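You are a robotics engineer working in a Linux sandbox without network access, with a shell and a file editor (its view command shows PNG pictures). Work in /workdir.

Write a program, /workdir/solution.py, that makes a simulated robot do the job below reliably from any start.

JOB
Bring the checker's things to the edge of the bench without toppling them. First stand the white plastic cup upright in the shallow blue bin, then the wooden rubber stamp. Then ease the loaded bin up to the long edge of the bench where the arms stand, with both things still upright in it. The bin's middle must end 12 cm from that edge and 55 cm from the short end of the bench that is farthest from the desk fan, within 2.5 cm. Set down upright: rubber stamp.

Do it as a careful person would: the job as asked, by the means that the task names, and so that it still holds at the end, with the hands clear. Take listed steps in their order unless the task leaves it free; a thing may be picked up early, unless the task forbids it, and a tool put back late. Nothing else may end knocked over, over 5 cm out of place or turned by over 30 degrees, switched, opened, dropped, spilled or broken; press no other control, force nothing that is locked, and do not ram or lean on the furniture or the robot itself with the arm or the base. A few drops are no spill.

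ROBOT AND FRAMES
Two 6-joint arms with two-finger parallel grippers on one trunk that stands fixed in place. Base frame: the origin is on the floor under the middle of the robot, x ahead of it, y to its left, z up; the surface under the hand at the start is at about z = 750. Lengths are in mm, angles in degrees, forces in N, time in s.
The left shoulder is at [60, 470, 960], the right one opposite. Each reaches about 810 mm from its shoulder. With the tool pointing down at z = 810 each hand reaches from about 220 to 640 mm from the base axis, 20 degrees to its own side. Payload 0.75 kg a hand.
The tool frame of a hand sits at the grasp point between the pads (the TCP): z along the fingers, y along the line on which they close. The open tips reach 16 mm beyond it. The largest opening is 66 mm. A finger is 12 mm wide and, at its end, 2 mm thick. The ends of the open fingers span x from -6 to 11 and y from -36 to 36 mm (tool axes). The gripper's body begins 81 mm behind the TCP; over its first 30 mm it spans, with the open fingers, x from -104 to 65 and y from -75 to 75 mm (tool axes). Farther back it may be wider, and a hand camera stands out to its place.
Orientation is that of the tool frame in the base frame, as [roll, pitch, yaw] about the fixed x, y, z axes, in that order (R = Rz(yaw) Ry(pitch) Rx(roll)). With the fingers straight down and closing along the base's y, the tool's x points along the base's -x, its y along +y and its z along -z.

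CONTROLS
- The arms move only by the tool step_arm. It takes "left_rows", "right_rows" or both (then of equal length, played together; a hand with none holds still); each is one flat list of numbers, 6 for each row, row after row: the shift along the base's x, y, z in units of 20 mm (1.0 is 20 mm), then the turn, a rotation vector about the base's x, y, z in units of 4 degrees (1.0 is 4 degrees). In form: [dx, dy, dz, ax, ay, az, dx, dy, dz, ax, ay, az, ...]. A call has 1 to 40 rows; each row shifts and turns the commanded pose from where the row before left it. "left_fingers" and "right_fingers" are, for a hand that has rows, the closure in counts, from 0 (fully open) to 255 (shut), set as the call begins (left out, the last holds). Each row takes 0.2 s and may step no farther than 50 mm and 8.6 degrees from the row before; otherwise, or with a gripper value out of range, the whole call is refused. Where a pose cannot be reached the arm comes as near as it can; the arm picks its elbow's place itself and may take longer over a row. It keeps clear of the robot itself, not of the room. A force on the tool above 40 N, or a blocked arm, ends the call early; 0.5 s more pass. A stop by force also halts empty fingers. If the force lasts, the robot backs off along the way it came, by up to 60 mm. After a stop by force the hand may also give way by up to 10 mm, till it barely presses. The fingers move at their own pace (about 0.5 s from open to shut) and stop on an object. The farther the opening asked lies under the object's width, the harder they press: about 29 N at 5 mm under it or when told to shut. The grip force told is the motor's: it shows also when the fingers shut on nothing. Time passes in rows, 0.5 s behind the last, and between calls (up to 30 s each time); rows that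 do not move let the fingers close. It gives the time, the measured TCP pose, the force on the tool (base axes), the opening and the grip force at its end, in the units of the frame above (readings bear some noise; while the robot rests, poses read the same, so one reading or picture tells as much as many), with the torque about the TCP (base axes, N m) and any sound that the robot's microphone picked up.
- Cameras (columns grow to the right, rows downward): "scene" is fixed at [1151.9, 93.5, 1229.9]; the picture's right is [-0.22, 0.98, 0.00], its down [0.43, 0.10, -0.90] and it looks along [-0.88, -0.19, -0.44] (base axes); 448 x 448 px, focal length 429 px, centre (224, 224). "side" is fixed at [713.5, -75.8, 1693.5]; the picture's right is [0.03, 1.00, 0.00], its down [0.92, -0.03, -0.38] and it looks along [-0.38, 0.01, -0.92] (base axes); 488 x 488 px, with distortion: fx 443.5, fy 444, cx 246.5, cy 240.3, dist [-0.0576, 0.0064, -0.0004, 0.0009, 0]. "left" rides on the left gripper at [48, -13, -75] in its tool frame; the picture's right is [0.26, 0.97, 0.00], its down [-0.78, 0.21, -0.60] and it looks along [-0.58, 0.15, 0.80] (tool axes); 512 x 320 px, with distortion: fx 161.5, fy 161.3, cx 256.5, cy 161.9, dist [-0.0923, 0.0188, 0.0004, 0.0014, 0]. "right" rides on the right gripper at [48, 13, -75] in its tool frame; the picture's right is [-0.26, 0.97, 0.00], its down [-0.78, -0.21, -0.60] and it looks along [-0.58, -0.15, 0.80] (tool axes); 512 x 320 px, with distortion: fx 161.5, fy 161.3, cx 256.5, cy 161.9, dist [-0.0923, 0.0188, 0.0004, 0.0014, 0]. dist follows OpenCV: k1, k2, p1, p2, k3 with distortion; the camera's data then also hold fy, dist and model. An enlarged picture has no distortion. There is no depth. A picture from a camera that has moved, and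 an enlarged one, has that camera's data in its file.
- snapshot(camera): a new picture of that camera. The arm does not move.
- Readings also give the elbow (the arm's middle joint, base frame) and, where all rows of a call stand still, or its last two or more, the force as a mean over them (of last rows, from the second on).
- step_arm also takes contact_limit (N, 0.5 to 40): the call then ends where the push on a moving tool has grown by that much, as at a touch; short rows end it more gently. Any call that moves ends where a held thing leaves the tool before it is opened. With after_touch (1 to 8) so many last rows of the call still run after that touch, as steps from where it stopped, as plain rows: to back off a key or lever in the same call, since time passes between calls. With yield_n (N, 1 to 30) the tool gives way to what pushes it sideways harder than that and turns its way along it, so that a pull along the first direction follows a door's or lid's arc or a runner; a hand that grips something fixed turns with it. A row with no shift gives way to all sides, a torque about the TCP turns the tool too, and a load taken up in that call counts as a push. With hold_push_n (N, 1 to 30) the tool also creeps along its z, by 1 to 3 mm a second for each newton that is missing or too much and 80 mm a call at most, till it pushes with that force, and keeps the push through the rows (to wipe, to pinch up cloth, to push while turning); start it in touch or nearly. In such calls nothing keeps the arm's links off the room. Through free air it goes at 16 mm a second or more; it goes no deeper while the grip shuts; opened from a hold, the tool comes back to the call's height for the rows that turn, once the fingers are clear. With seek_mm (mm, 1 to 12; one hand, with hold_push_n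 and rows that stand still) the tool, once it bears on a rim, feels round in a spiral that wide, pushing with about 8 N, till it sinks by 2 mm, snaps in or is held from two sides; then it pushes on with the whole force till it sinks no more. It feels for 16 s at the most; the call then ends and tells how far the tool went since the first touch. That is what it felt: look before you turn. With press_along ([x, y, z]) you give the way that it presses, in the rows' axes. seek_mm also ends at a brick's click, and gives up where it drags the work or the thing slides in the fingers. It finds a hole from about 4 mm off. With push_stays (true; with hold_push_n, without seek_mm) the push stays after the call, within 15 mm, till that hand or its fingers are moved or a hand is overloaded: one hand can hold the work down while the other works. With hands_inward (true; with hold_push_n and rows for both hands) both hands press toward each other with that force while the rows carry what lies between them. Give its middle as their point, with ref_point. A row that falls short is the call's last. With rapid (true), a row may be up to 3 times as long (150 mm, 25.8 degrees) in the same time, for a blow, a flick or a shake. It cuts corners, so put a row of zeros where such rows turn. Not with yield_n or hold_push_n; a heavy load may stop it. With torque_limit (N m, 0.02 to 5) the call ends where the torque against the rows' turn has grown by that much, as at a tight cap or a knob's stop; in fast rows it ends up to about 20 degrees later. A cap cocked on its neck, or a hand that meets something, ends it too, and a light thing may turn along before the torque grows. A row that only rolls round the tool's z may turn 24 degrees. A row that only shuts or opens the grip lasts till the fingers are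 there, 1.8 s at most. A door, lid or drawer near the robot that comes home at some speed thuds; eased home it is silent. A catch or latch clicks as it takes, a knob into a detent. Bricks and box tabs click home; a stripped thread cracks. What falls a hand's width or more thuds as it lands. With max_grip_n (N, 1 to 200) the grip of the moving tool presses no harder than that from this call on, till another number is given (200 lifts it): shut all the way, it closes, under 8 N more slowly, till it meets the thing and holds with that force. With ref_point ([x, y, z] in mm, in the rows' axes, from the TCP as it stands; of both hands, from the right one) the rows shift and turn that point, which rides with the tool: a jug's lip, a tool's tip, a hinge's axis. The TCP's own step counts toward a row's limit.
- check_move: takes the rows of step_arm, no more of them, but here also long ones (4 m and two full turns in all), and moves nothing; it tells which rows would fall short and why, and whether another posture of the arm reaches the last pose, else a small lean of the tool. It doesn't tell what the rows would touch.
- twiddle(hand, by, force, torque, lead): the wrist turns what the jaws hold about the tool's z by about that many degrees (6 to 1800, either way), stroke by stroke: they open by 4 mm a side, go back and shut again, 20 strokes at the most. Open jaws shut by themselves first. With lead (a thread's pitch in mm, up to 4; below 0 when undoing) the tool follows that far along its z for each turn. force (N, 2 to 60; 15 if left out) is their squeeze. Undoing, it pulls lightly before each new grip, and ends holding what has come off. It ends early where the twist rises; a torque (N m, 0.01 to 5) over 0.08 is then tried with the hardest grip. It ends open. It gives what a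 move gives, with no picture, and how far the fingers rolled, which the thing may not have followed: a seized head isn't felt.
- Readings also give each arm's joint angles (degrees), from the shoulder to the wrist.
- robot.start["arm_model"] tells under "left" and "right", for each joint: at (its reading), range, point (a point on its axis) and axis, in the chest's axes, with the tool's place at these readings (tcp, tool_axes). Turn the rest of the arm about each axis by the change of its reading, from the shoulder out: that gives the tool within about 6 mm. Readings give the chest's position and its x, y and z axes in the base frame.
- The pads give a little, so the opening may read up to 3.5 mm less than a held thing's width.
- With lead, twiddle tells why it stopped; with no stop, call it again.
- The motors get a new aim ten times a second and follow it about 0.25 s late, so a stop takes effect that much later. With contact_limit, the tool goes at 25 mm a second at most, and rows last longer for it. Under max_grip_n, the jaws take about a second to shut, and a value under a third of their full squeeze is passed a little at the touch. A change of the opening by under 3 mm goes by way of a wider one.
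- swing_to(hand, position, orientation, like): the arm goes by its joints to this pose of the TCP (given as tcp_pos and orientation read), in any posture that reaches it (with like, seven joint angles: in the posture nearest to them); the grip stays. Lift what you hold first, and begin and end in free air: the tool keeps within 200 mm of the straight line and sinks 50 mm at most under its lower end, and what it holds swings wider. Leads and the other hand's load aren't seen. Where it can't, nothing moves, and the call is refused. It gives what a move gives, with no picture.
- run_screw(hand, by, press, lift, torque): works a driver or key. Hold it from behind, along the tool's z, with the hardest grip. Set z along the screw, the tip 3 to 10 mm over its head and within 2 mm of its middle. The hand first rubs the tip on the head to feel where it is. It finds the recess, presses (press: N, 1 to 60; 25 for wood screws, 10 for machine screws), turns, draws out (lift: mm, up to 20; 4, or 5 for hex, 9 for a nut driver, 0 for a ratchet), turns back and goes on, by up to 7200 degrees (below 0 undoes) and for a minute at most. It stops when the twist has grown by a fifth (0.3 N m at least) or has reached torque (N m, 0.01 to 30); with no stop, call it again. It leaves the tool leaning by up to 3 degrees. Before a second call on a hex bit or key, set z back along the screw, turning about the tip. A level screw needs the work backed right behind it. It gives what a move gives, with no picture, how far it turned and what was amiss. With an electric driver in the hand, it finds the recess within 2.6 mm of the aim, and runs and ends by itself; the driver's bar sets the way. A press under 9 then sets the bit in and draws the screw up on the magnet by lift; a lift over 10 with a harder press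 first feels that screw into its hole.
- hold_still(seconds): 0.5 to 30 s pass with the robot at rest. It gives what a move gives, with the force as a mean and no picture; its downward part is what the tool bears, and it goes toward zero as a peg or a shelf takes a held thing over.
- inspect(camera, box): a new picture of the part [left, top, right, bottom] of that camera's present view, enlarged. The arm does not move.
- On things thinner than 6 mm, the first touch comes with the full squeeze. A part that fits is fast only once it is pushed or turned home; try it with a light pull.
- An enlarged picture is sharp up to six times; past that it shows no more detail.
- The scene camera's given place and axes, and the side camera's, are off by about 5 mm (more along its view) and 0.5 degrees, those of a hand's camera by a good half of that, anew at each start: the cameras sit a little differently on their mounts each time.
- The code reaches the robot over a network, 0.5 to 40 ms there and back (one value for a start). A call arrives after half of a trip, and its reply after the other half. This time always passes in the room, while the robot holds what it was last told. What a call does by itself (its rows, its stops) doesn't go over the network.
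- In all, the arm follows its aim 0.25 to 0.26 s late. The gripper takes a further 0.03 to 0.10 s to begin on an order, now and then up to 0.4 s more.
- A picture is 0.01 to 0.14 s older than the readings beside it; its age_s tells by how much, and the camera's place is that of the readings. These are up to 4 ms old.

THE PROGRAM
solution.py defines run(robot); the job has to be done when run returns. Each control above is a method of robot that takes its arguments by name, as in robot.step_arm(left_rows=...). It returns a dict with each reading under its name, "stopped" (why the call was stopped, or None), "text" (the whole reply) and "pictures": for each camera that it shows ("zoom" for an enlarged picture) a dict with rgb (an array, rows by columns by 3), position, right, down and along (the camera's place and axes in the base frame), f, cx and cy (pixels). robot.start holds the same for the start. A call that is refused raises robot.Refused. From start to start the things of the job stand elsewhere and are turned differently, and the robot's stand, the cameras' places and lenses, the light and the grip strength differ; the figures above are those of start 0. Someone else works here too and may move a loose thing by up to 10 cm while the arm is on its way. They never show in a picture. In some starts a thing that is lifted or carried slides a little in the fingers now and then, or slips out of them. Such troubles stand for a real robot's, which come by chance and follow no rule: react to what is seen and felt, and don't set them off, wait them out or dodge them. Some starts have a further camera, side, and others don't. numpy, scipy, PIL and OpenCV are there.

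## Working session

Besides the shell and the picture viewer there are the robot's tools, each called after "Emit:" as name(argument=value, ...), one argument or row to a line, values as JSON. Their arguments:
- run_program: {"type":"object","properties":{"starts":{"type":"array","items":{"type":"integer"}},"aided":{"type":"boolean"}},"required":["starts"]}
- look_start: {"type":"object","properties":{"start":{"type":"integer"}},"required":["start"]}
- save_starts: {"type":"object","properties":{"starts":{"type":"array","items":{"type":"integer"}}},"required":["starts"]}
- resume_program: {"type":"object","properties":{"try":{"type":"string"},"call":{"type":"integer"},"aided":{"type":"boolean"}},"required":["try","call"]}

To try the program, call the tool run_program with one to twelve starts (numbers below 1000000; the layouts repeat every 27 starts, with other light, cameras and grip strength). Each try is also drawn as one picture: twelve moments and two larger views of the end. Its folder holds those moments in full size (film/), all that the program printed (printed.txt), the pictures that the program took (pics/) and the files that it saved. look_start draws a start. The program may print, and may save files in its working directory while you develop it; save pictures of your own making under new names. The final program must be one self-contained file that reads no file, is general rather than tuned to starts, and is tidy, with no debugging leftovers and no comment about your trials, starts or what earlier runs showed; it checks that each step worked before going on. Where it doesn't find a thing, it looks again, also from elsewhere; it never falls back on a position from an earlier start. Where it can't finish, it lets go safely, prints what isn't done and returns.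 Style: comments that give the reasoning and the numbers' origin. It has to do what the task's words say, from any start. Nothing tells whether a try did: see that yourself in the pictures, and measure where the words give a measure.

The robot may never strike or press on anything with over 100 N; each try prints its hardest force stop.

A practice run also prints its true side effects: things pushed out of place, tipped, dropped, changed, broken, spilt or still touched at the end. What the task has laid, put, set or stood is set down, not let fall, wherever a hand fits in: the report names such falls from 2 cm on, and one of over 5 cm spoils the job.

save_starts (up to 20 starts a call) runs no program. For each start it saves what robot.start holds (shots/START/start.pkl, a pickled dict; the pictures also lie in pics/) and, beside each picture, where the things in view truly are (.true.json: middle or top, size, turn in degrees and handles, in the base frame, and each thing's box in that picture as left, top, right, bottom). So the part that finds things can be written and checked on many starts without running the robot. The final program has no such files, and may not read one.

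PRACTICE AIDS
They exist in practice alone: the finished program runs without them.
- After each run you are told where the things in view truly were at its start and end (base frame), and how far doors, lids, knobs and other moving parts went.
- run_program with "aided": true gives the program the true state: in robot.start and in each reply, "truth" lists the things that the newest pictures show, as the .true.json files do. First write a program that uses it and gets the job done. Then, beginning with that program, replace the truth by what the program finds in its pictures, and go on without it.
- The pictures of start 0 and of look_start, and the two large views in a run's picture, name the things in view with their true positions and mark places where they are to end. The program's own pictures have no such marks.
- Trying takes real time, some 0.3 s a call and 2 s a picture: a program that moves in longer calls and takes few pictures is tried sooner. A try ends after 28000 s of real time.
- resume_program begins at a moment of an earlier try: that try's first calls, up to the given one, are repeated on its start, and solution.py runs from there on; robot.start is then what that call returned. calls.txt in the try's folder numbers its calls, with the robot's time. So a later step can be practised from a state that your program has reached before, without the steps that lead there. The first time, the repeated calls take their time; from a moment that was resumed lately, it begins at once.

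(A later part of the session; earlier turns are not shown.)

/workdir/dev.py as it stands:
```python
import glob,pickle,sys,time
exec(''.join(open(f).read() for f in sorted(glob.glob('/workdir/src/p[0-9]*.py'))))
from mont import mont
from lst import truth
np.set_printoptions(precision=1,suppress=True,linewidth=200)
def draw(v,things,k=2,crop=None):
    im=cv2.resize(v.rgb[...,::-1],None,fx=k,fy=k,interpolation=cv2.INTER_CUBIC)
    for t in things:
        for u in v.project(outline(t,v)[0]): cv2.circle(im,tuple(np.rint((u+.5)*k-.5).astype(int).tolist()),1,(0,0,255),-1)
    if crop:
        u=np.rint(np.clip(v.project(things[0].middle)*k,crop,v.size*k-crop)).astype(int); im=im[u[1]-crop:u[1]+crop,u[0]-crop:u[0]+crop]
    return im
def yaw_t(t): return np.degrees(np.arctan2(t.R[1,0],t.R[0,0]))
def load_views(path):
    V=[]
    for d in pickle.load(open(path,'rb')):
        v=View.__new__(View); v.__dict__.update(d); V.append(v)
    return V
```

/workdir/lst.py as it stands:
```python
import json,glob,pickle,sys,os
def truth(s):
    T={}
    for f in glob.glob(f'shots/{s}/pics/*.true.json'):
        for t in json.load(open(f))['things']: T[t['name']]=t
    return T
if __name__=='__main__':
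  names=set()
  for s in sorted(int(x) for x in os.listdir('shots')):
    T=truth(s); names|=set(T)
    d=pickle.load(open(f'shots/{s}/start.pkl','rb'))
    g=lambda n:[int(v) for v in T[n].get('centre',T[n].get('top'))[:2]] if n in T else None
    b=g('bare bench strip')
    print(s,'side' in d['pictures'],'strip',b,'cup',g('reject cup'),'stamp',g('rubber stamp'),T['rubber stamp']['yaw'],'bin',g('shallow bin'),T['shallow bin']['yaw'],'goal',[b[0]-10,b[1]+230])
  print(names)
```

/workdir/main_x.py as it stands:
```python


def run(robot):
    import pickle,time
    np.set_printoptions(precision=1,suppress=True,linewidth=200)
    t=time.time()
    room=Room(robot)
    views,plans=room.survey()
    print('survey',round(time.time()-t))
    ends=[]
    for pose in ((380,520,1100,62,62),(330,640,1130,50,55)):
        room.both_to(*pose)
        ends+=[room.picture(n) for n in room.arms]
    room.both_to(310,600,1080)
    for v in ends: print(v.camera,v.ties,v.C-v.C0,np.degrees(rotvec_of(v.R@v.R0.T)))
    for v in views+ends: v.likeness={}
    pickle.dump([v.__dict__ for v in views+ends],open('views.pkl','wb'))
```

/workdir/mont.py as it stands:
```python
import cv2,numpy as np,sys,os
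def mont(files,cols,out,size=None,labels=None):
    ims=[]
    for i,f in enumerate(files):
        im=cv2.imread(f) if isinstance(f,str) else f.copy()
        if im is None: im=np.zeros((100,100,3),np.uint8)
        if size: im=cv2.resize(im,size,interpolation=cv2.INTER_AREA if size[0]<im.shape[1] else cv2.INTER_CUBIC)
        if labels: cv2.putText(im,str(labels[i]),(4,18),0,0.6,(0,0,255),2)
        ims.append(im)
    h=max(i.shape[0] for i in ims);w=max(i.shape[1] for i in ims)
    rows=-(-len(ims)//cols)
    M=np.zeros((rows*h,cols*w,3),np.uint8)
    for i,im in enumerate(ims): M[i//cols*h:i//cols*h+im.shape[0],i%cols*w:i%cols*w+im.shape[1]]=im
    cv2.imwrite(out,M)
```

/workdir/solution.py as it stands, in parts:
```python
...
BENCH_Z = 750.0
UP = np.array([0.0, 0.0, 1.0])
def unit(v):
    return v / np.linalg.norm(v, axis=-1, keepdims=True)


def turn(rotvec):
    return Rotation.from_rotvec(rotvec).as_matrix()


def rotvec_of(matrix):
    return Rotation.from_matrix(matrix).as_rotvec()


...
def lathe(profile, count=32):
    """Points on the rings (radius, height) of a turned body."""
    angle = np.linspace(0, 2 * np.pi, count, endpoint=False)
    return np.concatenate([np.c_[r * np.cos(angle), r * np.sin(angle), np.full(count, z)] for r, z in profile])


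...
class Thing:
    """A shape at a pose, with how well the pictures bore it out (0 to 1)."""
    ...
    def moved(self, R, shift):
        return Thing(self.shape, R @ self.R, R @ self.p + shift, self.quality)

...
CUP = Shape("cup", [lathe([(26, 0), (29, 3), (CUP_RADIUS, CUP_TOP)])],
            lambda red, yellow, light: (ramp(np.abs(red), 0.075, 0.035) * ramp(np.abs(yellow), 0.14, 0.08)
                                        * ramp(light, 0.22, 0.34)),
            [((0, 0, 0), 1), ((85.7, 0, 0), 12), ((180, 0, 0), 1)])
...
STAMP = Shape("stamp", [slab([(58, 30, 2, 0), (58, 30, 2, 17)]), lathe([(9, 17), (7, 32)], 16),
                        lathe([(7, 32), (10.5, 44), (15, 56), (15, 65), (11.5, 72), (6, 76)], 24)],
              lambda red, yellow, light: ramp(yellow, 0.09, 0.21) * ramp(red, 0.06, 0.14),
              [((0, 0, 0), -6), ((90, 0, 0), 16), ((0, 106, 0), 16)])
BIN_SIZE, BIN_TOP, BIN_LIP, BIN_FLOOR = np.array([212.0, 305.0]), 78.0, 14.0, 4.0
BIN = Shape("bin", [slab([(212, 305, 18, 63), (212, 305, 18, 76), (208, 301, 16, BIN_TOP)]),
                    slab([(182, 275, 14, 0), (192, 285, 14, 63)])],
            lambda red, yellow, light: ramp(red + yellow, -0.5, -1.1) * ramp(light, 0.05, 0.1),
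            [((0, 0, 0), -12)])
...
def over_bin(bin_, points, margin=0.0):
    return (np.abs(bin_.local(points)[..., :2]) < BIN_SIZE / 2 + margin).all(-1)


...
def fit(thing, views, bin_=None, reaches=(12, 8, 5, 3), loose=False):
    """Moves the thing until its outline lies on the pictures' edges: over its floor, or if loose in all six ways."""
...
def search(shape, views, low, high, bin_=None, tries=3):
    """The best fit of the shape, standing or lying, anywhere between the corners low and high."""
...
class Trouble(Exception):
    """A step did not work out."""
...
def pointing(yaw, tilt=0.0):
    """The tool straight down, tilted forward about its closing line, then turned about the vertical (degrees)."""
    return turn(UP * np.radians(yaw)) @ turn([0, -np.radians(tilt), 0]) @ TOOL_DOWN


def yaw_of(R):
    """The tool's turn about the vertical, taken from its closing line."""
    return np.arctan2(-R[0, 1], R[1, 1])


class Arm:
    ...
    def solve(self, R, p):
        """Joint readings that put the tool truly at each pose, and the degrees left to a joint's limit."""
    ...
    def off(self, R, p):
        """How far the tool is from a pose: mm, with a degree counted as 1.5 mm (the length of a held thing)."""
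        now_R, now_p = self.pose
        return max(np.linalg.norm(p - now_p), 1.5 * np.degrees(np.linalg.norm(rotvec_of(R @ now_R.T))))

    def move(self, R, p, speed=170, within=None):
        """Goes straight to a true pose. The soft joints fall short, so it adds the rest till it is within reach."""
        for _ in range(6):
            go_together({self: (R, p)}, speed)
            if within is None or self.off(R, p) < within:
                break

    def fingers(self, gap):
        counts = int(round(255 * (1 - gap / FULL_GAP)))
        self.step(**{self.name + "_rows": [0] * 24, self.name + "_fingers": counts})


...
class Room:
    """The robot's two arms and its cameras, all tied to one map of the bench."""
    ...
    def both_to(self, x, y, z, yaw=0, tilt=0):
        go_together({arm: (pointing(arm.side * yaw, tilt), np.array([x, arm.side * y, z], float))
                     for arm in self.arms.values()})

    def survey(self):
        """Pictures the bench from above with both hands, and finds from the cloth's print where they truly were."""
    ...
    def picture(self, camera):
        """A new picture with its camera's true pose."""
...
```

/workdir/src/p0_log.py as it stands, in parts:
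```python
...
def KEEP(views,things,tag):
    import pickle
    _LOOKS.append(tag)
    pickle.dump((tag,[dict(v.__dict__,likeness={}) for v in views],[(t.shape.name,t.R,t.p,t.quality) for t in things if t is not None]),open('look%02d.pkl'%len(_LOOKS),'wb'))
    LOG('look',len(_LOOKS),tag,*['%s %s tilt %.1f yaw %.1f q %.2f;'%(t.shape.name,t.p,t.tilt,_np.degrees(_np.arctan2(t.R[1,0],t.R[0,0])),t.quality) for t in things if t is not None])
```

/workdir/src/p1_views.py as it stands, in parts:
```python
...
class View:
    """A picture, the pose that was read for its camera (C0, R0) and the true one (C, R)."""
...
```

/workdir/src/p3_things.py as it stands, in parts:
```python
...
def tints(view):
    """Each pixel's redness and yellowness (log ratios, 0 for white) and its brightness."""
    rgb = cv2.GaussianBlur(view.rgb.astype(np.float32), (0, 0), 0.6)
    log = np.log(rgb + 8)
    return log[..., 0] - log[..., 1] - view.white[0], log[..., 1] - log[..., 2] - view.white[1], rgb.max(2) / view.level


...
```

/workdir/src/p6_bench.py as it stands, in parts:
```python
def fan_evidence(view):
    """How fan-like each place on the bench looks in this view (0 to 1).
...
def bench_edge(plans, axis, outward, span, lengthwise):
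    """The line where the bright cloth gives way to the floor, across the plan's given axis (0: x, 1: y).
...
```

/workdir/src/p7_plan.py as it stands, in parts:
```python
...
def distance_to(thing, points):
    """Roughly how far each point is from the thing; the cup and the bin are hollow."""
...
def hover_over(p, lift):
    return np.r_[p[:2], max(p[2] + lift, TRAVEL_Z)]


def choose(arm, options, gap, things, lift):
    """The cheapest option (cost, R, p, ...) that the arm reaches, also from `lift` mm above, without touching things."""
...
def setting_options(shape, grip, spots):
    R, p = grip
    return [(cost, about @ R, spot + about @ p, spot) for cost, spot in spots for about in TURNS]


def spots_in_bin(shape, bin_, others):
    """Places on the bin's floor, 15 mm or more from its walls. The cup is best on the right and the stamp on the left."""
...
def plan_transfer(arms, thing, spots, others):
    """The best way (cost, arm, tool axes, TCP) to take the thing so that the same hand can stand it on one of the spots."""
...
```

```bash
cd /workdir && cat > src/p8_job.py <<'E'


GOAL_FROM_EDGE, GOAL_FROM_END, GOAL_WITHIN = 120.0, 550.0, 25.0
# The part of the bench in which the hands can work.
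WORK_LOW, WORK_HIGH = np.array([190.0, -650.0]), np.array([780.0, 650.0])
# Under this share of its outline a thing counts as not seen.
SEEN = 0.5


class Job:
    def __init__(self, robot):
        self.room = Room(robot)
        self.arms = list(self.room.arms.values())
        self.things = {}
        self.goal = self.inward = None

    # Seeing

    def others(self, shape):
        return [thing for other, thing in self.things.items() if other is not shape]

    def locate(self, shape, views):
        """The thing as these views show it: followed from where it was, else sought all over the bench."""
        bin_ = None if shape is BIN else self.things.get(BIN)
        found = []
        if shape in self.things:
            last = self.things[shape]
            found.append(fit(last, views, bin_))
            if found[0].quality > SEEN + 0.1 and np.linalg.norm(found[0].middle - last.middle) < 5:
                return found[0]
        found += search(shape, views, WORK_LOW, WORK_HIGH, bin_)
        best = max(found, key=lambda thing: thing.quality, default=None)
        return best if best is not None and best.quality > SEEN else None

    def pictures(self, *arms):
        return [self.room.picture(camera) for camera in [arm.name for arm in arms] + self.room.fixed]

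    def look_at(self, shape, arm):
        """Finds the thing anew. Gives how far it is from where it was last seen."""
        views = self.pictures(arm)
        thing = self.locate(shape, views)
        KEEP(views, [thing], 'look_at')
        if thing is None:
            raise Trouble(f"the {shape.name} is not to be seen")
        last, self.things[shape] = self.things[shape], thing
        return np.linalg.norm(thing.middle - last.middle)

    def find_all(self, views):
        for shape in (BIN, CUP, STAMP):
            thing = self.locate(shape, views)
            if thing is None:
                raise Trouble(f"the {shape.name} is not to be seen")
            self.things[shape] = thing
        KEEP(views, list(self.things.values()), 'all')

    def look_over(self):
        """Looks at all three things from above, with both hands."""
        self.room.both_to(400, 190, 1060)
        views = [self.room.picture(arm.name) for arm in self.arms]
        self.room.both_to(*PARK)
        self.find_all(views + self.pictures())

    def find_goal(self, plans):
        views = []
        for pose in ((340, 430, 1100, 58, 55), (330, 560, 1110, 52, 52)):
            self.room.both_to(*pose)
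            views.append([self.room.picture(arm.name) for arm in self.arms])
        self.room.both_to(*PARK)
        evidence = [np.mean([fan_evidence(view) for view in own], 0).max() for own in zip(*views)]
        LOG('fan', np.array(evidence) * 100)
        if max(evidence) < 0.45 or min(evidence) > 0.7 * max(evidence):
            raise Trouble("the fan is not to be seen")
        side = int(self.arms[np.argmin(evidence)].side)
        edge, inward, edge_seen = bench_edge(plans, 0, -1, (140, 450), (-600, 600))
        end, back, end_seen = bench_edge(plans, 1, side, sorted((side * 350, side * 950)), (edge[0] + 10, edge[0] + 410))
        if min(edge_seen, end_seen) < 100:
            raise Trouble("the bench's edges are not to be seen")
        self.goal = np.linalg.solve([inward, back], [inward @ edge + GOAL_FROM_EDGE, back @ end + GOAL_FROM_END])
        self.inward = inward
        LOG('goal', self.goal, edge_seen, end_seen)

    # Moving things

    def park(self, arm):
        R, p = arm.pose
        if p[2] < TRAVEL_Z - 10:
            arm.move(R, hover_over(p, 0))
        x, y, z = PARK
        if np.linalg.norm(p - [x, arm.side * y, z]) > 40:
            arm.move(pointing(0), np.array([x, arm.side * y, z], float), speed=220, tries=1)

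    def take(self, shape, arm, R, p):
        """Grips the thing. Gives False, with nothing touched, if it was moved meanwhile."""
        for other in self.arms:
            if other is not arm:
                self.park(other)
        planned = self.things[shape]
        arm.fingers(OPENING[shape])
        arm.move(R, hover_over(p, 70), within=5)
        for _ in range(6):
            if self.look_at(shape, arm) < 2.5:
                break
        if np.linalg.norm(self.things[shape].middle - planned.middle) > 15:
            return False
        p = p + self.things[shape].middle - planned.middle
        arm.move(R, p + 30 * UP, speed=100, within=3)
        arm.move(R, p, speed=60, within=2)
        before = self.things[shape]
        if self.look_at(shape, arm) > 6:
            arm.move(R, hover_over(p, 70), speed=100)
            return False
        p = p + self.things[shape].middle - before.middle
        if arm.off(R, p) > 2.5:
            arm.move(R, p, speed=60, within=2)
        arm.fingers(0)
        LOG('grip', arm.gap, arm.readings[arm.name + '_finger_force'], arm.pose[1] - p)
        return True

    def in_hand(self, arm, held, views):
        """Where the thing is in the hand (a pose in tool axes), from where it was there."""
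        R, p = arm.pose
        thing = fit(held.moved(R, p), views, self.things[BIN], loose=True)
        KEEP(views, [thing], 'in_hand')
        if thing.quality < SEEN - 0.1:
            raise Trouble(f"the {held.shape.name} is not in the hand")
        now = thing.moved(R.T, -R.T @ p)
        LOG('held', now.p, now.p - held.p, np.degrees(rotvec_of(now.R @ held.R.T)), arm.gap)
        return now

    def carry(self, shape, arm, spots):
        """Lifts the gripped thing and stands it on the best of the spots."""
        R, p = arm.pose
        held = self.things[shape].moved(R.T, -R.T @ p)
        arm.move(R, p + 25 * UP, speed=60)
        held = self.in_hand(arm, held, self.pictures(arm))
        arm.move(R, p + CARRY * UP, speed=120)

        def standing():
            """The tool's pose in the frame of the thing stood upright, facing forward."""
            R = arm.pose[0]
            up = R @ held.R[:, 2]
            R = turn(np.cross(up, UP)) @ R
            R = turn(-yaw_of(R) * UP) @ R
            return R, -R @ held.p

        for _ in range(4):
            put = choose(arm, setting_options(shape, standing(), spots()), OPENING[shape], self.others(shape), CARRY)
            if put is None:
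                raise Trouble(f"there is no way to set the {shape.name} down")
            _, R, p, spot = put
            arm.move(R, p + CARRY * UP, speed=150, within=6)
            if self.look_at(BIN, arm) < 5:
                break
        for height, within in ((20, 3), (0, 1.5)):
            held = self.in_hand(arm, held, self.pictures(arm))
            about = turn(yaw_of(R) * UP)
            R, p = about @ standing()[0], spot + about @ standing()[1]
            arm.move(R, p + height * UP, speed=40 + 2 * height, within=within, tries=3)
        LOG('force', arm.readings[arm.name + '_wrist_force'])
        held = self.in_hand(arm, held, self.pictures(arm))
        arm.fingers(OPENING[shape])
        self.things[shape] = Thing(shape, turn(yaw_of(R @ held.R) * UP), spot)
        arm.move(R, p + 30 * UP, speed=60, tries=1)
        arm.move(R, hover_over(p, 70), speed=120, tries=1)
        self.look_at(shape, arm)

    def stands_in_bin(self, shape):
        thing = self.things[shape]
        return thing.tilt < 10 and over_bin(self.things[BIN], thing.p, -BIN_LIP - 15)

    def relay_spots(self, arm):
        """Free places on the bench along its near edge, where the bin is to pass, best in easy reach of this arm."""
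        spots = [np.array([self.goal[0] + dx, y, BENCH_Z]) for dx in (-30, 0, 30) for y in range(-200, 201, 25)]
        return [(((np.linalg.norm((spot - arm.shoulder)[:2]) - 480) / 40) ** 2, spot) for spot in spots]

    def move_toward_bin(self, shape):
        thing = self.things[shape]

        def spots():
            return spots_in_bin(shape, self.things[BIN], [other for other in self.others(shape) if other.shape is not BIN])

        way = plan_transfer(self.arms, thing, spots(), self.others(shape))
        if way is None or way[0] > 6:
            placer = min(self.arms, key=lambda arm: np.linalg.norm(arm.shoulder - self.things[BIN].p))

            def spots():
                return [(cost, spot) for cost, spot in self.relay_spots(placer)
                        if min(distance_to(other, spot + lathe([(0, 20), (0, 70)], 1)).min() for other in self.others(shape)) > 80
                        and not over_bin(self.things[BIN], spot)]

            way = plan_transfer([arm for arm in self.arms if arm is not placer], thing, spots(), self.others(shape))
        if way is None:
            raise Trouble(f"no hand can bring the {shape.name} to the bin")
        LOG('way', shape.name, way[0], way[1].name, way[3], np.degrees(yaw_of(way[2])), np.degrees(np.arccos(-way[2][2, 2])))
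        if self.take(shape, *way[1:]):
            self.carry(shape, way[1], spots)

    def slide_bin(self):
        bin_ = self.things[BIN]
        rest = np.r_[self.goal - bin_.p[:2], 0]
        axes = [sign * bin_.R[:, k] for k in (0, 1) for sign in (1, -1)]
        toward = max(axes, key=lambda axis: -axis[0])
        if rest @ toward > 40:
            shift = toward * (rest @ toward)
        else:
            shift = rest
        best = None
        for share in (1, 0.75, 0.5, 0.3):
            for arm in self.arms:
                options = []
                for k, sign in itertools.product((0, 1), (1, -1)):
                    normal, along = sign * bin_.R[:, k], bin_.R[:, 1 - k]
                    for offset, flip, tilt in itertools.product((0, -15, 15, -30, 30), (1, -1), (-20, -10, 0, 10, 20, 30)):
                        arm_ = normal * (BIN_SIZE[k] - BIN_LIP) / 2 + along * offset
                        R = pointing(np.degrees(np.arctan2(*(flip * normal)[1::-1])) - 90, tilt)
                        p = bin_.p + arm_ + (BIN_TOP - 12) * UP
                        lever = np.cross(arm_, unit(shift))[2]
                        cost = (lever / 25) ** 2 + 6 * (arm_ @ shift < 0) + (tilt / 20) ** 2
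                        end = p + share * shift
                        if np.linalg.norm(end - WRIST * R[:, 2] - arm.shoulder) < STRETCH and cost < 12:
                            options.append((cost, R, p))
                way = choose(arm, options, OPENING[BIN], list(self.things.values()), 70)
                if way is not None and (best is None or way[0] + 12 * (1 - share) < best[0]):
                    best = (way[0] + 12 * (1 - share), arm, way[1], way[2], share * shift)
        if best is None:
            raise Trouble("no hand can slide the bin")
        _, arm, R, p, shift = best
        LOG('slide', best[0], arm.name, p, shift, np.degrees(yaw_of(R)), np.degrees(np.arccos(-R[2, 2])))
        if not self.take(BIN, arm, R, p):
            return
        R, p = arm.pose
        legs = int(np.linalg.norm(shift) / 45) + 1
        start = dict(self.things)
        for k in range(1, legs + 1):
            arm.move(R, p + shift * k / legs + UP, speed=50, within=2 if k == legs else 15)
            LOG('force', arm.readings[arm.name + '_wrist_force'], arm.gap)
            self.things = {shape: thing.moved(np.eye(3), np.r_[(arm.pose[1] - p)[:2], 0]) for shape, thing in start.items()}
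        self.look_at(BIN, arm)
        R, p = arm.pose
        arm.fingers(OPENING[BIN])
        arm.move(R, p + 30 * UP, speed=60, tries=1)
        arm.move(R, hover_over(p, 70), speed=120, tries=1)
        self.find_all(self.pictures(arm))

    def work(self):
        views, plans = self.room.survey()
        self.find_all(views)
        self.find_goal(plans)
        for _ in range(14):
            try:
                if not self.stands_in_bin(CUP):
                    self.move_toward_bin(CUP)
                elif not self.stands_in_bin(STAMP):
                    self.move_toward_bin(STAMP)
                elif np.linalg.norm(self.things[BIN].p[:2] - self.goal) > 8:
                    self.slide_bin()
                else:
                    break
            except Trouble as trouble:
                print(trouble)
                LOG('TROUBLE', trouble)
                KEEP(self.pictures(*self.arms), [], 'trouble')
                return
        for arm in self.arms:
            self.park(arm)
        print('bin', self.things[BIN].p, 'goal', self.goal)


PARK = (310, 560, 1060)


def run(robot):
    Job(robot).work()
E
cat > build.sh <<'E'
cat src/p*.py > solution.py
E
rm main_x.py; sh build.sh
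```

```text
(no output)
```

Emit:
run_program(
  starts=[0,1],
)

```text
start 0: the program ran to its end; ended at 63 s after 54 calls; force stops 0; side effects: beaker is still touched; picture: runs/007_start0/film.png
truly, at the start (base frame, mm): reject cup middle [475.0, -343.0, 800.0], turned 58.0 degrees; shallow blue bin top [555.0, -13.0, 754.0], turned 180.0 degrees; rubber stamp middle [398.0, 232.0, 788.0], turned 142.0 degrees; shallow bin middle [555.0, -13.0, 789.0], turned 180.0 degrees; bare bench strip top [370.0, -100.0, 750.0], turned 90.0 degrees; dial middle [555.0, 250.0, 798.0], turned to 0.0 degrees (shut 0.0, open 355.0); clockwork timer middle [555.0, 250.0, 767.0], turned -110.0 degrees; batch card middle [570.0, 390.0, 751.0], turned 94.0 degrees; nozzle cap middle [635.0, -365.0, 838.0], turned 65.0 degrees
truly, at the end (base frame, mm): reject cup middle [518.0, -101.0, 902.0], turned 75.0 degrees; shallow blue bin top [555.0, -13.0, 754.0], turned 180.0 degrees; rubber stamp middle [398.0, 232.0, 788.0], turned 142.0 degrees; shallow bin middle [555.0, -13.0, 789.0], turned 180.0 degrees; nozzle cap middle [635.0, -365.0, 838.0], turned 65.0 degrees; fresh glue bottle middle [635.0, -365.0, 798.0], turned 65.0 degrees; dial middle [555.0, 250.0, 798.0], turned to 0.0 degrees (shut 0.0, open 355.0); clockwork timer middle [555.0, 250.0, 767.0], turned -110.0 degrees; plain toy head middle [865.0, -7.0, 781.0], turned -90.0 degrees; nozzle cap middle [700.0, -420.0, 838.0], turned 115.0 degrees; tyre bag middle [793.0, -312.0, 775.0]; flask lid middle [893.0, -195.0, 947.0], turned 90.0 degrees; plain toy head middle [875.0, -38.0, 769.0], turned 123.0 degrees; plain toy head middle [862.0, 61.0, 783.0], turned -106.0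 degrees; plain toy head middle [879.0, 9.0, 785.0], turned -15.0 degrees; plain toy head middle [876.0, 29.0, 786.0], turned -24.0 degrees
truly, parts that move: dial turns from 0 (shut) to 355 (open) degrees: 0 at the start, 0 to 0 on the way, 0 at the end; bench scale tare button slides from 0 (shut) to 2 (open) mm: -0 at the start, -0 to -0 on the way, -0 at the end
the cup is not in the hand

start 1: the program ran to its end; ended at 159 s after 158 calls; force stops 0; side effects: stamp is still touched; stamp does not stay where it was left; picture: runs/007_start1/film.png
truly, at the start (base frame, mm): reject cup middle [426.0, -432.0, 800.0], turned -8.0 degrees; shallow blue bin top [567.0, -171.0, 754.0], turned 180.0 degrees; rubber stamp middle [359.0, 212.0, 788.0], turned 106.0 degrees; shallow bin middle [567.0, -171.0, 789.0], turned 180.0 degrees; bare bench strip top [370.0, -150.0, 750.0], turned 90.0 degrees; nozzle cap middle [635.0, -415.0, 838.0], turned 65.0 degrees; fresh glue bottle middle [635.0, -415.0, 798.0], turned 65.0 degrees; nozzle cap middle [700.0, -470.0, 838.0], turned 115.0 degrees; fresh glue bottle middle [700.0, -470.0, 798.0], turned 115.0 degrees; dial middle [555.0, 200.0, 798.0], turned to 0.0 degrees (shut 0.0, open 355.0); tyre bag middle [793.0, -362.0, 775.0]; clockwork timer middle [555.0, 200.0, 767.0], turned -110.0 degrees; bench scale middle [665.0, -640.0, 759.0], turned -90.0 degrees; bench scale tare button middle [579.0, -695.0, 769.0], slid to -0.0 (shut 0.0, open 2.0); flask lid middle [893.0, -245.0, 947.0], turned 90.0 degrees
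truly, at the end (base frame, mm): reject cup middle [514.0, -246.0, 804.0], turned 5.0 degrees; shallow blue bin top [567.0, -171.0, 754.0], turned -180.0 degrees; rubber stamp middle [519.0, -110.0, 818.0], turned 103.0 degrees; shallow bin middle [567.0, -171.0, 789.0], turned -180.0 degrees; bare bench strip top [370.0, -150.0, 750.0], turned 90.0 degrees; dial middle [555.0, 200.0, 798.0], turned to 0.0 degrees (shut 0.0, open 355.0); clockwork timer middle [555.0, 200.0, 767.0], turned -110.0 degrees; nozzle cap middle [635.0, -415.0, 838.0], turned 65.0 degrees; fresh glue bottle middle [635.0, -415.0, 798.0], turned 65.0 degrees; plain toy head middle [865.0, -57.0, 781.0], turned -90.0 degrees; plain toy head middle [875.0, -88.0, 769.0], turned 123.0 degrees; plain toy head middle [872.0, -64.0, 765.0], turned -148.0 degrees; plain toy head middle [870.0, -41.0, 766.0], turned -96.0 degrees; plain toy head middle [862.0, 11.0, 783.0], turned -106.0 degrees; plain toy head middle [870.0, -21.0, 765.0], turned 61.0 degrees; plain toy head middle [879.0, -41.0, 785.0], turned -15.0 degrees
truly, parts that move: dial turns from 0 (shut) to 355 (open) degrees: 0 at the start, 0 to 0 on the way, 0 at the end; bench scale tare button slides from 0 (shut) to 2 (open) mm: -0 at the start, -0 to -0 on the way, -0 at the end
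the stamp is not in the hand
```

```bash
cd /workdir && cat runs/007_start0/log.txt | cut -c1-170; cat > show.py <<'E'
from dev import *
SH={s.name:s for s in(CUP,STAMP,BIN)}
def load_look(run,n):
    tag,D,T=pickle.load(open(f'runs/{run}/look{n:02d}.pkl','rb'));V=[]
    for d in D:
        v=View.__new__(View); v.__dict__.update(d); V.append(v)
    return V,[Thing(SH[a],R,p,q) for a,R,p,q in T]
if __name__=='__main__':
    ims=[]
    for a in sys.argv[1:]:
        run,ns=a.split(':')
        for n in ns.split(','):
            V,T=load_look(run,int(n))
            ims.append([draw(V[0],T,1)]+[draw(v,T,2,160) if T else cv2.resize(v.rgb[...,::-1],(320,320)) for v in V[1:] if v.camera in('scene','side')][:2])
    mont([np.hstack(r) for r in ims],1 if len(ims)<3 else 2,'v/a.png')
E
python3 show.py 007_start0:5,7 007_start1:$(ls runs/007_start1/look*.pkl | wc -l | awk '{print $1-2","$1-1}')
```

```text
  32 look 1 all bin [557.2 -14.1 750. ] tilt 0.0 yaw -0.0 q 0.65; cup [ 475.8 -344.5  750. ] tilt 0.0 yaw -6.2 q 0.84; stamp [397.1 230.7 750. ] tilt 0.0 yaw 137.4 q 0.71
  45 reg left 17 [0. 0. 0.] [ 0. -0. -0.]
  46 reg right 103 [-0.1  0.2 -0.5] [0.3 0.1 0. ]
  48 reg left 0 [0. 0. 0.] [ 0. -0. -0.]
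  48 reg right 100 [ 0.7  0.5 -0.2] [-0.1  0.1 -0.1]
  52 fan [19.5 85.2]
  54 goal [359.4 123.5] 859.57 286.27
  54 way cup 1.15 right [ 461.9 -312.8  838. ] 23.77 20.44
  58 move right [ 461.9 -312.8  908. ] [-3.8 -2.6 -1.2] [-0.6  0.6  0.1]
  59 reg right 72 [-1.3 -0.2  0. ] [0.1 0.  0. ]
  60 look 2 look_at cup [ 476.  -344.1  750. ] tilt 0.0 yaw -0.1 q 0.83;
  61 move right [ 462.  -312.4  868. ] [4.1 2.2 3.3] [ 0.1 -0.5  0.3]
  62 move right [ 462.  -312.4  868. ] [ 0.6  0.7 -0.5] [ 0.1 -0.1 -0.1]
  63 move right [ 462.  -312.4  838. ] [-0.3  0.9  1.7] [ 0.4 -0.1  0.2]
  64 reg right 48 [-0.3 -0.8 -0.6] [0.  0.  0.1]
  65 look 3 look_at cup [ 475.8 -344.1  750. ] tilt 0.0 yaw 13.5 q 0.80;
  66 grip 3.8 28.9 [-0.3  0.1  0.6]
  68 move right [ 461.5 -312.3  863.6] [ -7.5  -4.5 -19. ] [-1.1  2.1 -0.5]
  70 move right [ 461.5 -312.3  863.6] [ 1.1  1.2 -1.8] [-0.   0.4  0.2]
  71 reg right 39 [-0.4 -0.3  0.8] [ 0.1 -0.1 -0.1]
  72 look 4 in_hand cup [ 476.2 -341.3  774.1] tilt 1.9 yaw 18.8 q 0.79;
  72 held [ 30.6 -26.9  85.2] [-0.6  1.6 -0.2] [-1.6 -2.4 -4.7] 3.7
  74 move right [ 461.5 -312.3  938.6] [2.4 0.7 1. ] [ 0.2 -0.2 -0. ]
  78 move right [495.5 -76.8 942.3] [ 1.1 -0.6 12.6] [ 1.1 -1.2 -0.1]
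  80 move right [495.5 -76.8 942.3] [ 1.1  0.5 -0.3] [0.2 0.2 0.1]
  81 reg right 60 [-0.1 -0.8 -0.9] [-0.  -0.   0.2]
  82 look 5 look_at bin [555.4 -13.1 750. ] tilt 0.0 yaw -0.3 q 0.51;
  83 reg right 69 [ 0.  -0.5 -0.3] [ 0.  -0.   0.1]
  84 look 6 in_hand cup [ 525.1 -101.6  851.6] tilt 4.0 yaw 31.0 q 0.40;
  84 TROUBLE the cup is not in the hand
  85 reg left 77 [-0.1 -0.1 -0.1] [-0. -0.  0.]
  85 reg right 68 [-0.1 -0.4 -0.2] [ 0.  -0.   0.1]
  87 look 7 trouble
```

View /workdir/v/a.png

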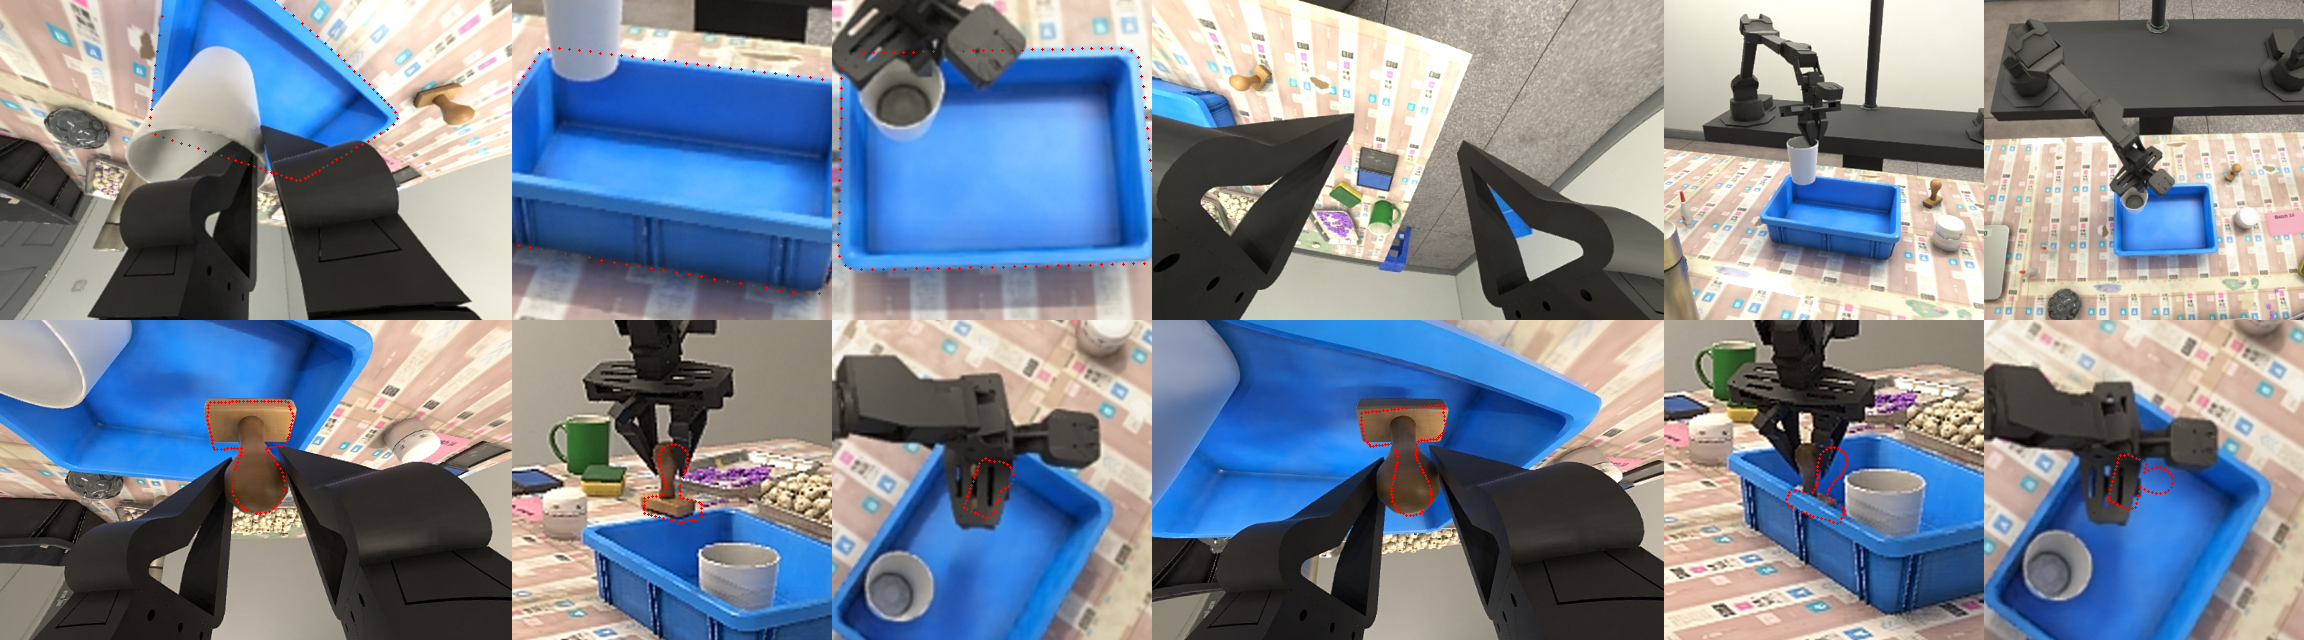

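```bash
cd /workdir && cat > t14.py <<'E'
from show import *
import glob
n=len(glob.glob('runs/007_start1/look*.pkl'))
def pr(v,pts,name):
    r,y,l=tints(v)
    print(name,[(round(float(r[b,a]),2),round(float(y[b,a]),2),round(float(l[b,a]),2)) for a,b in pts])
v=load_look('007_start0',6)[0][0]; pr(v,[(215,60),(200,100),(160,130),(245,90),(150,160)],'cup held'); pr(v,[(280,60),(200,20),(330,110),(360,100)],'bin')
v=load_look('007_start1',n-1)[0][0]; pr(v,[(40,40),(70,20),(20,70),(50,100)],'cup in bin'); pr(v,[(215,85),(220,105),(280,105),(250,115),(255,160),(255,180),(240,160)],'stamp');pr(v,[(150,100),(330,110),(200,20),(400,80),(170,150)],'bin');pr(v,[(340,200),(420,200),(200,180),(460,260)],'finger')
V=load_look('007_start1',n-1)[0]
E
python3 t14.py; grep -E "look|held|grip|way|force" runs/007_start1/log.txt | cut -c1-120 | tail -38
```

```text
cup held [(-0.03, -0.1, 0.84), (0.01, -0.0, 0.78), (-0.01, 0.02, 0.55), (-0.02, -0.07, 0.86), (-0.0, 0.02, 0.47)]
bin [(-0.89, -0.58, 1.05), (-1.52, -0.7, 0.82), (-1.12, -0.63, 0.97), (-1.07, -0.88, 0.5)]
cup in bin [(-0.14, -0.26, 0.77), (-0.19, -0.31, 0.56), (-0.18, -0.28, 0.75), (-0.36, -0.44, 0.72)]
stamp [(-0.02, -0.14, 0.3), (0.21, 0.23, 0.54), (0.2, 0.3, 0.75), (0.08, 0.01, 0.31), (0.2, 0.2, 0.36), (0.23, 0.31, 0.33), (0.19, 0.2, 0.35)]
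bin [(-0.97, -0.77, 0.78), (-1.17, -0.77, 0.74), (-1.13, -0.56, 0.99), (-0.86, -0.49, 1.06), (-1.17, -0.68, 0.93)]
finger [(-0.1, -0.2, 0.19), (-0.0, -0.0, 0.22), (0.02, -0.03, 0.15), (0.05, -0.02, 0.19)]
  78 grip 2.6 32.9 [-0.1  0.9 -1.2]
  82 look 6 in_hand cup [ 336.3 -472.5  762.7] tilt 1.1 yaw 1.4 q 0.83;
  82 held [ 0.7 26.9 90. ] [ 1.1 -0.1  0.8] [ 0.1 -0.6 -4.4] 2.6
  92 look 7 look_at bin [ 565.9 -172.   750. ] tilt 0.0 yaw -0.3 q 0.68;
  95 look 8 in_hand cup [ 539.7 -226.6  852. ] tilt 9.2 yaw 3.1 q 0.72;
  95 held [-11.3  38.9  92.8] [-12.1  12.    2.9] [-7.  -6.3  3.1] 2.6
  99 look 9 in_hand cup [ 529.1 -239.3  773.3] tilt 2.8 yaw 13.1 q 0.80;
  99 held [-14.9  36.1  94. ] [-3.5 -2.8  1.2] [ 3.5 -2.4 -8.9] 2.6
 105 force [-4.4, -1.1, 2.0]
 107 look 10 in_hand cup [ 518.8 -251.3  760.1] tilt 10.7 yaw 14.5 q 0.61;
 107 held [-4.3 21.3 89.6] [ 10.6 -14.8  -4.4] [ 9.3  6.4 -0.5] 2.6
 114 look 11 look_at cup [ 511.9 -247.6  754. ] tilt 0.0 yaw 18.5 q 0.80;
 114 way stamp 1.23 left [358.7 209.8 806.3] -47.42 20.0
 123 look 12 look_at stamp [358.  210.7 750. ] tilt 0.0 yaw 109.8 q 0.76;
 129 look 13 look_at stamp [359.8 209.7 750. ] tilt 0.0 yaw 108.8 q 0.68;
 131 grip 28.6 33.2 [-2.2 -0.2 -0.2]
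 137 look 14 in_hand stamp [363.  206.7 765. ] tilt 13.9 yaw 105.2 q 0.47;
 137 held [17.5  3.  62.5] [-2.1  1.2 10. ] [-9.  -9.1  6.6] 28.6
 148 look 15 look_at bin [ 566.1 -171.1  750. ] tilt 0.0 yaw -0.1 q 0.72;
 150 look 16 in_hand stamp [325.7 -49.8 857.7] tilt 7.0 yaw 124.1 q 0.60;
 150 held [18.1  2.2 54.5] [ 0.6 -0.8 -8. ] [ 4.7  4.6 -3.2] 28.6
 159 look 17 in_hand stamp [329.  -49.3 765.1] tilt 3.7 yaw 124.3 q 0.54;
 159 held [18.5  2.3 58.3] [0.4 0.2 3.8] [-2.9 -2.1  1.4] 28.6
 164 force [1.8, -4.9, 4.1]
 166 look 18 in_hand stamp [328.9 -48.8 752.1] tilt 4.9 yaw 123.4 q 0.66;
 166 held [18.6  2.1 54.8] [ 0.2 -0.3 -3.5] [ 3.7  3.2 -0.8] 28.6
 174 look 19 look_at stamp [325.6 -48.7 750. ] tilt 0.0 yaw 125.4 q 0.76;
 174 way stamp 1.11 right [326.7 -47.4 806.3] 50.37 20.0
 186 look 20 look_at stamp [326.9 -47.5 750. ] tilt 0.0 yaw 121.8 q 0.67;
 194 look 21 look_at stamp [327.4 -46.6 750. ] tilt 0.0 yaw 122.9 q 0.74;
 196 grip 27.8 33.5 [-0.1 -1.  -0.5]
 202 look 22 in_hand stamp [328.9 -45.4 771.6] tilt 0.9 yaw 123.3 q 0.60;
 202 held [18.8 -0.6 55.2] [-1.1 -1.2  3.1] [-0.6  0.2  0.1] 27.8
 212 look 23 look_at bin [ 565.7 -171.7  750. ] tilt 0.0 yaw 0.2 q 0.70;
 214 look 24 in_hand stamp [ 532.  -103.2  853.2] tilt 3.0 yaw 102.6 q 0.43;
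 214 held [15.5 -1.3 59.3] [-3.3 -0.8  4.1] [ 1.6  2.5 -0.6] 27.8
 220 look 25 in_hand stamp [ 524.8 -105.7  774.3] tilt 32.9 yaw 107.4 q 0.21;
 222 look 26 trouble
```

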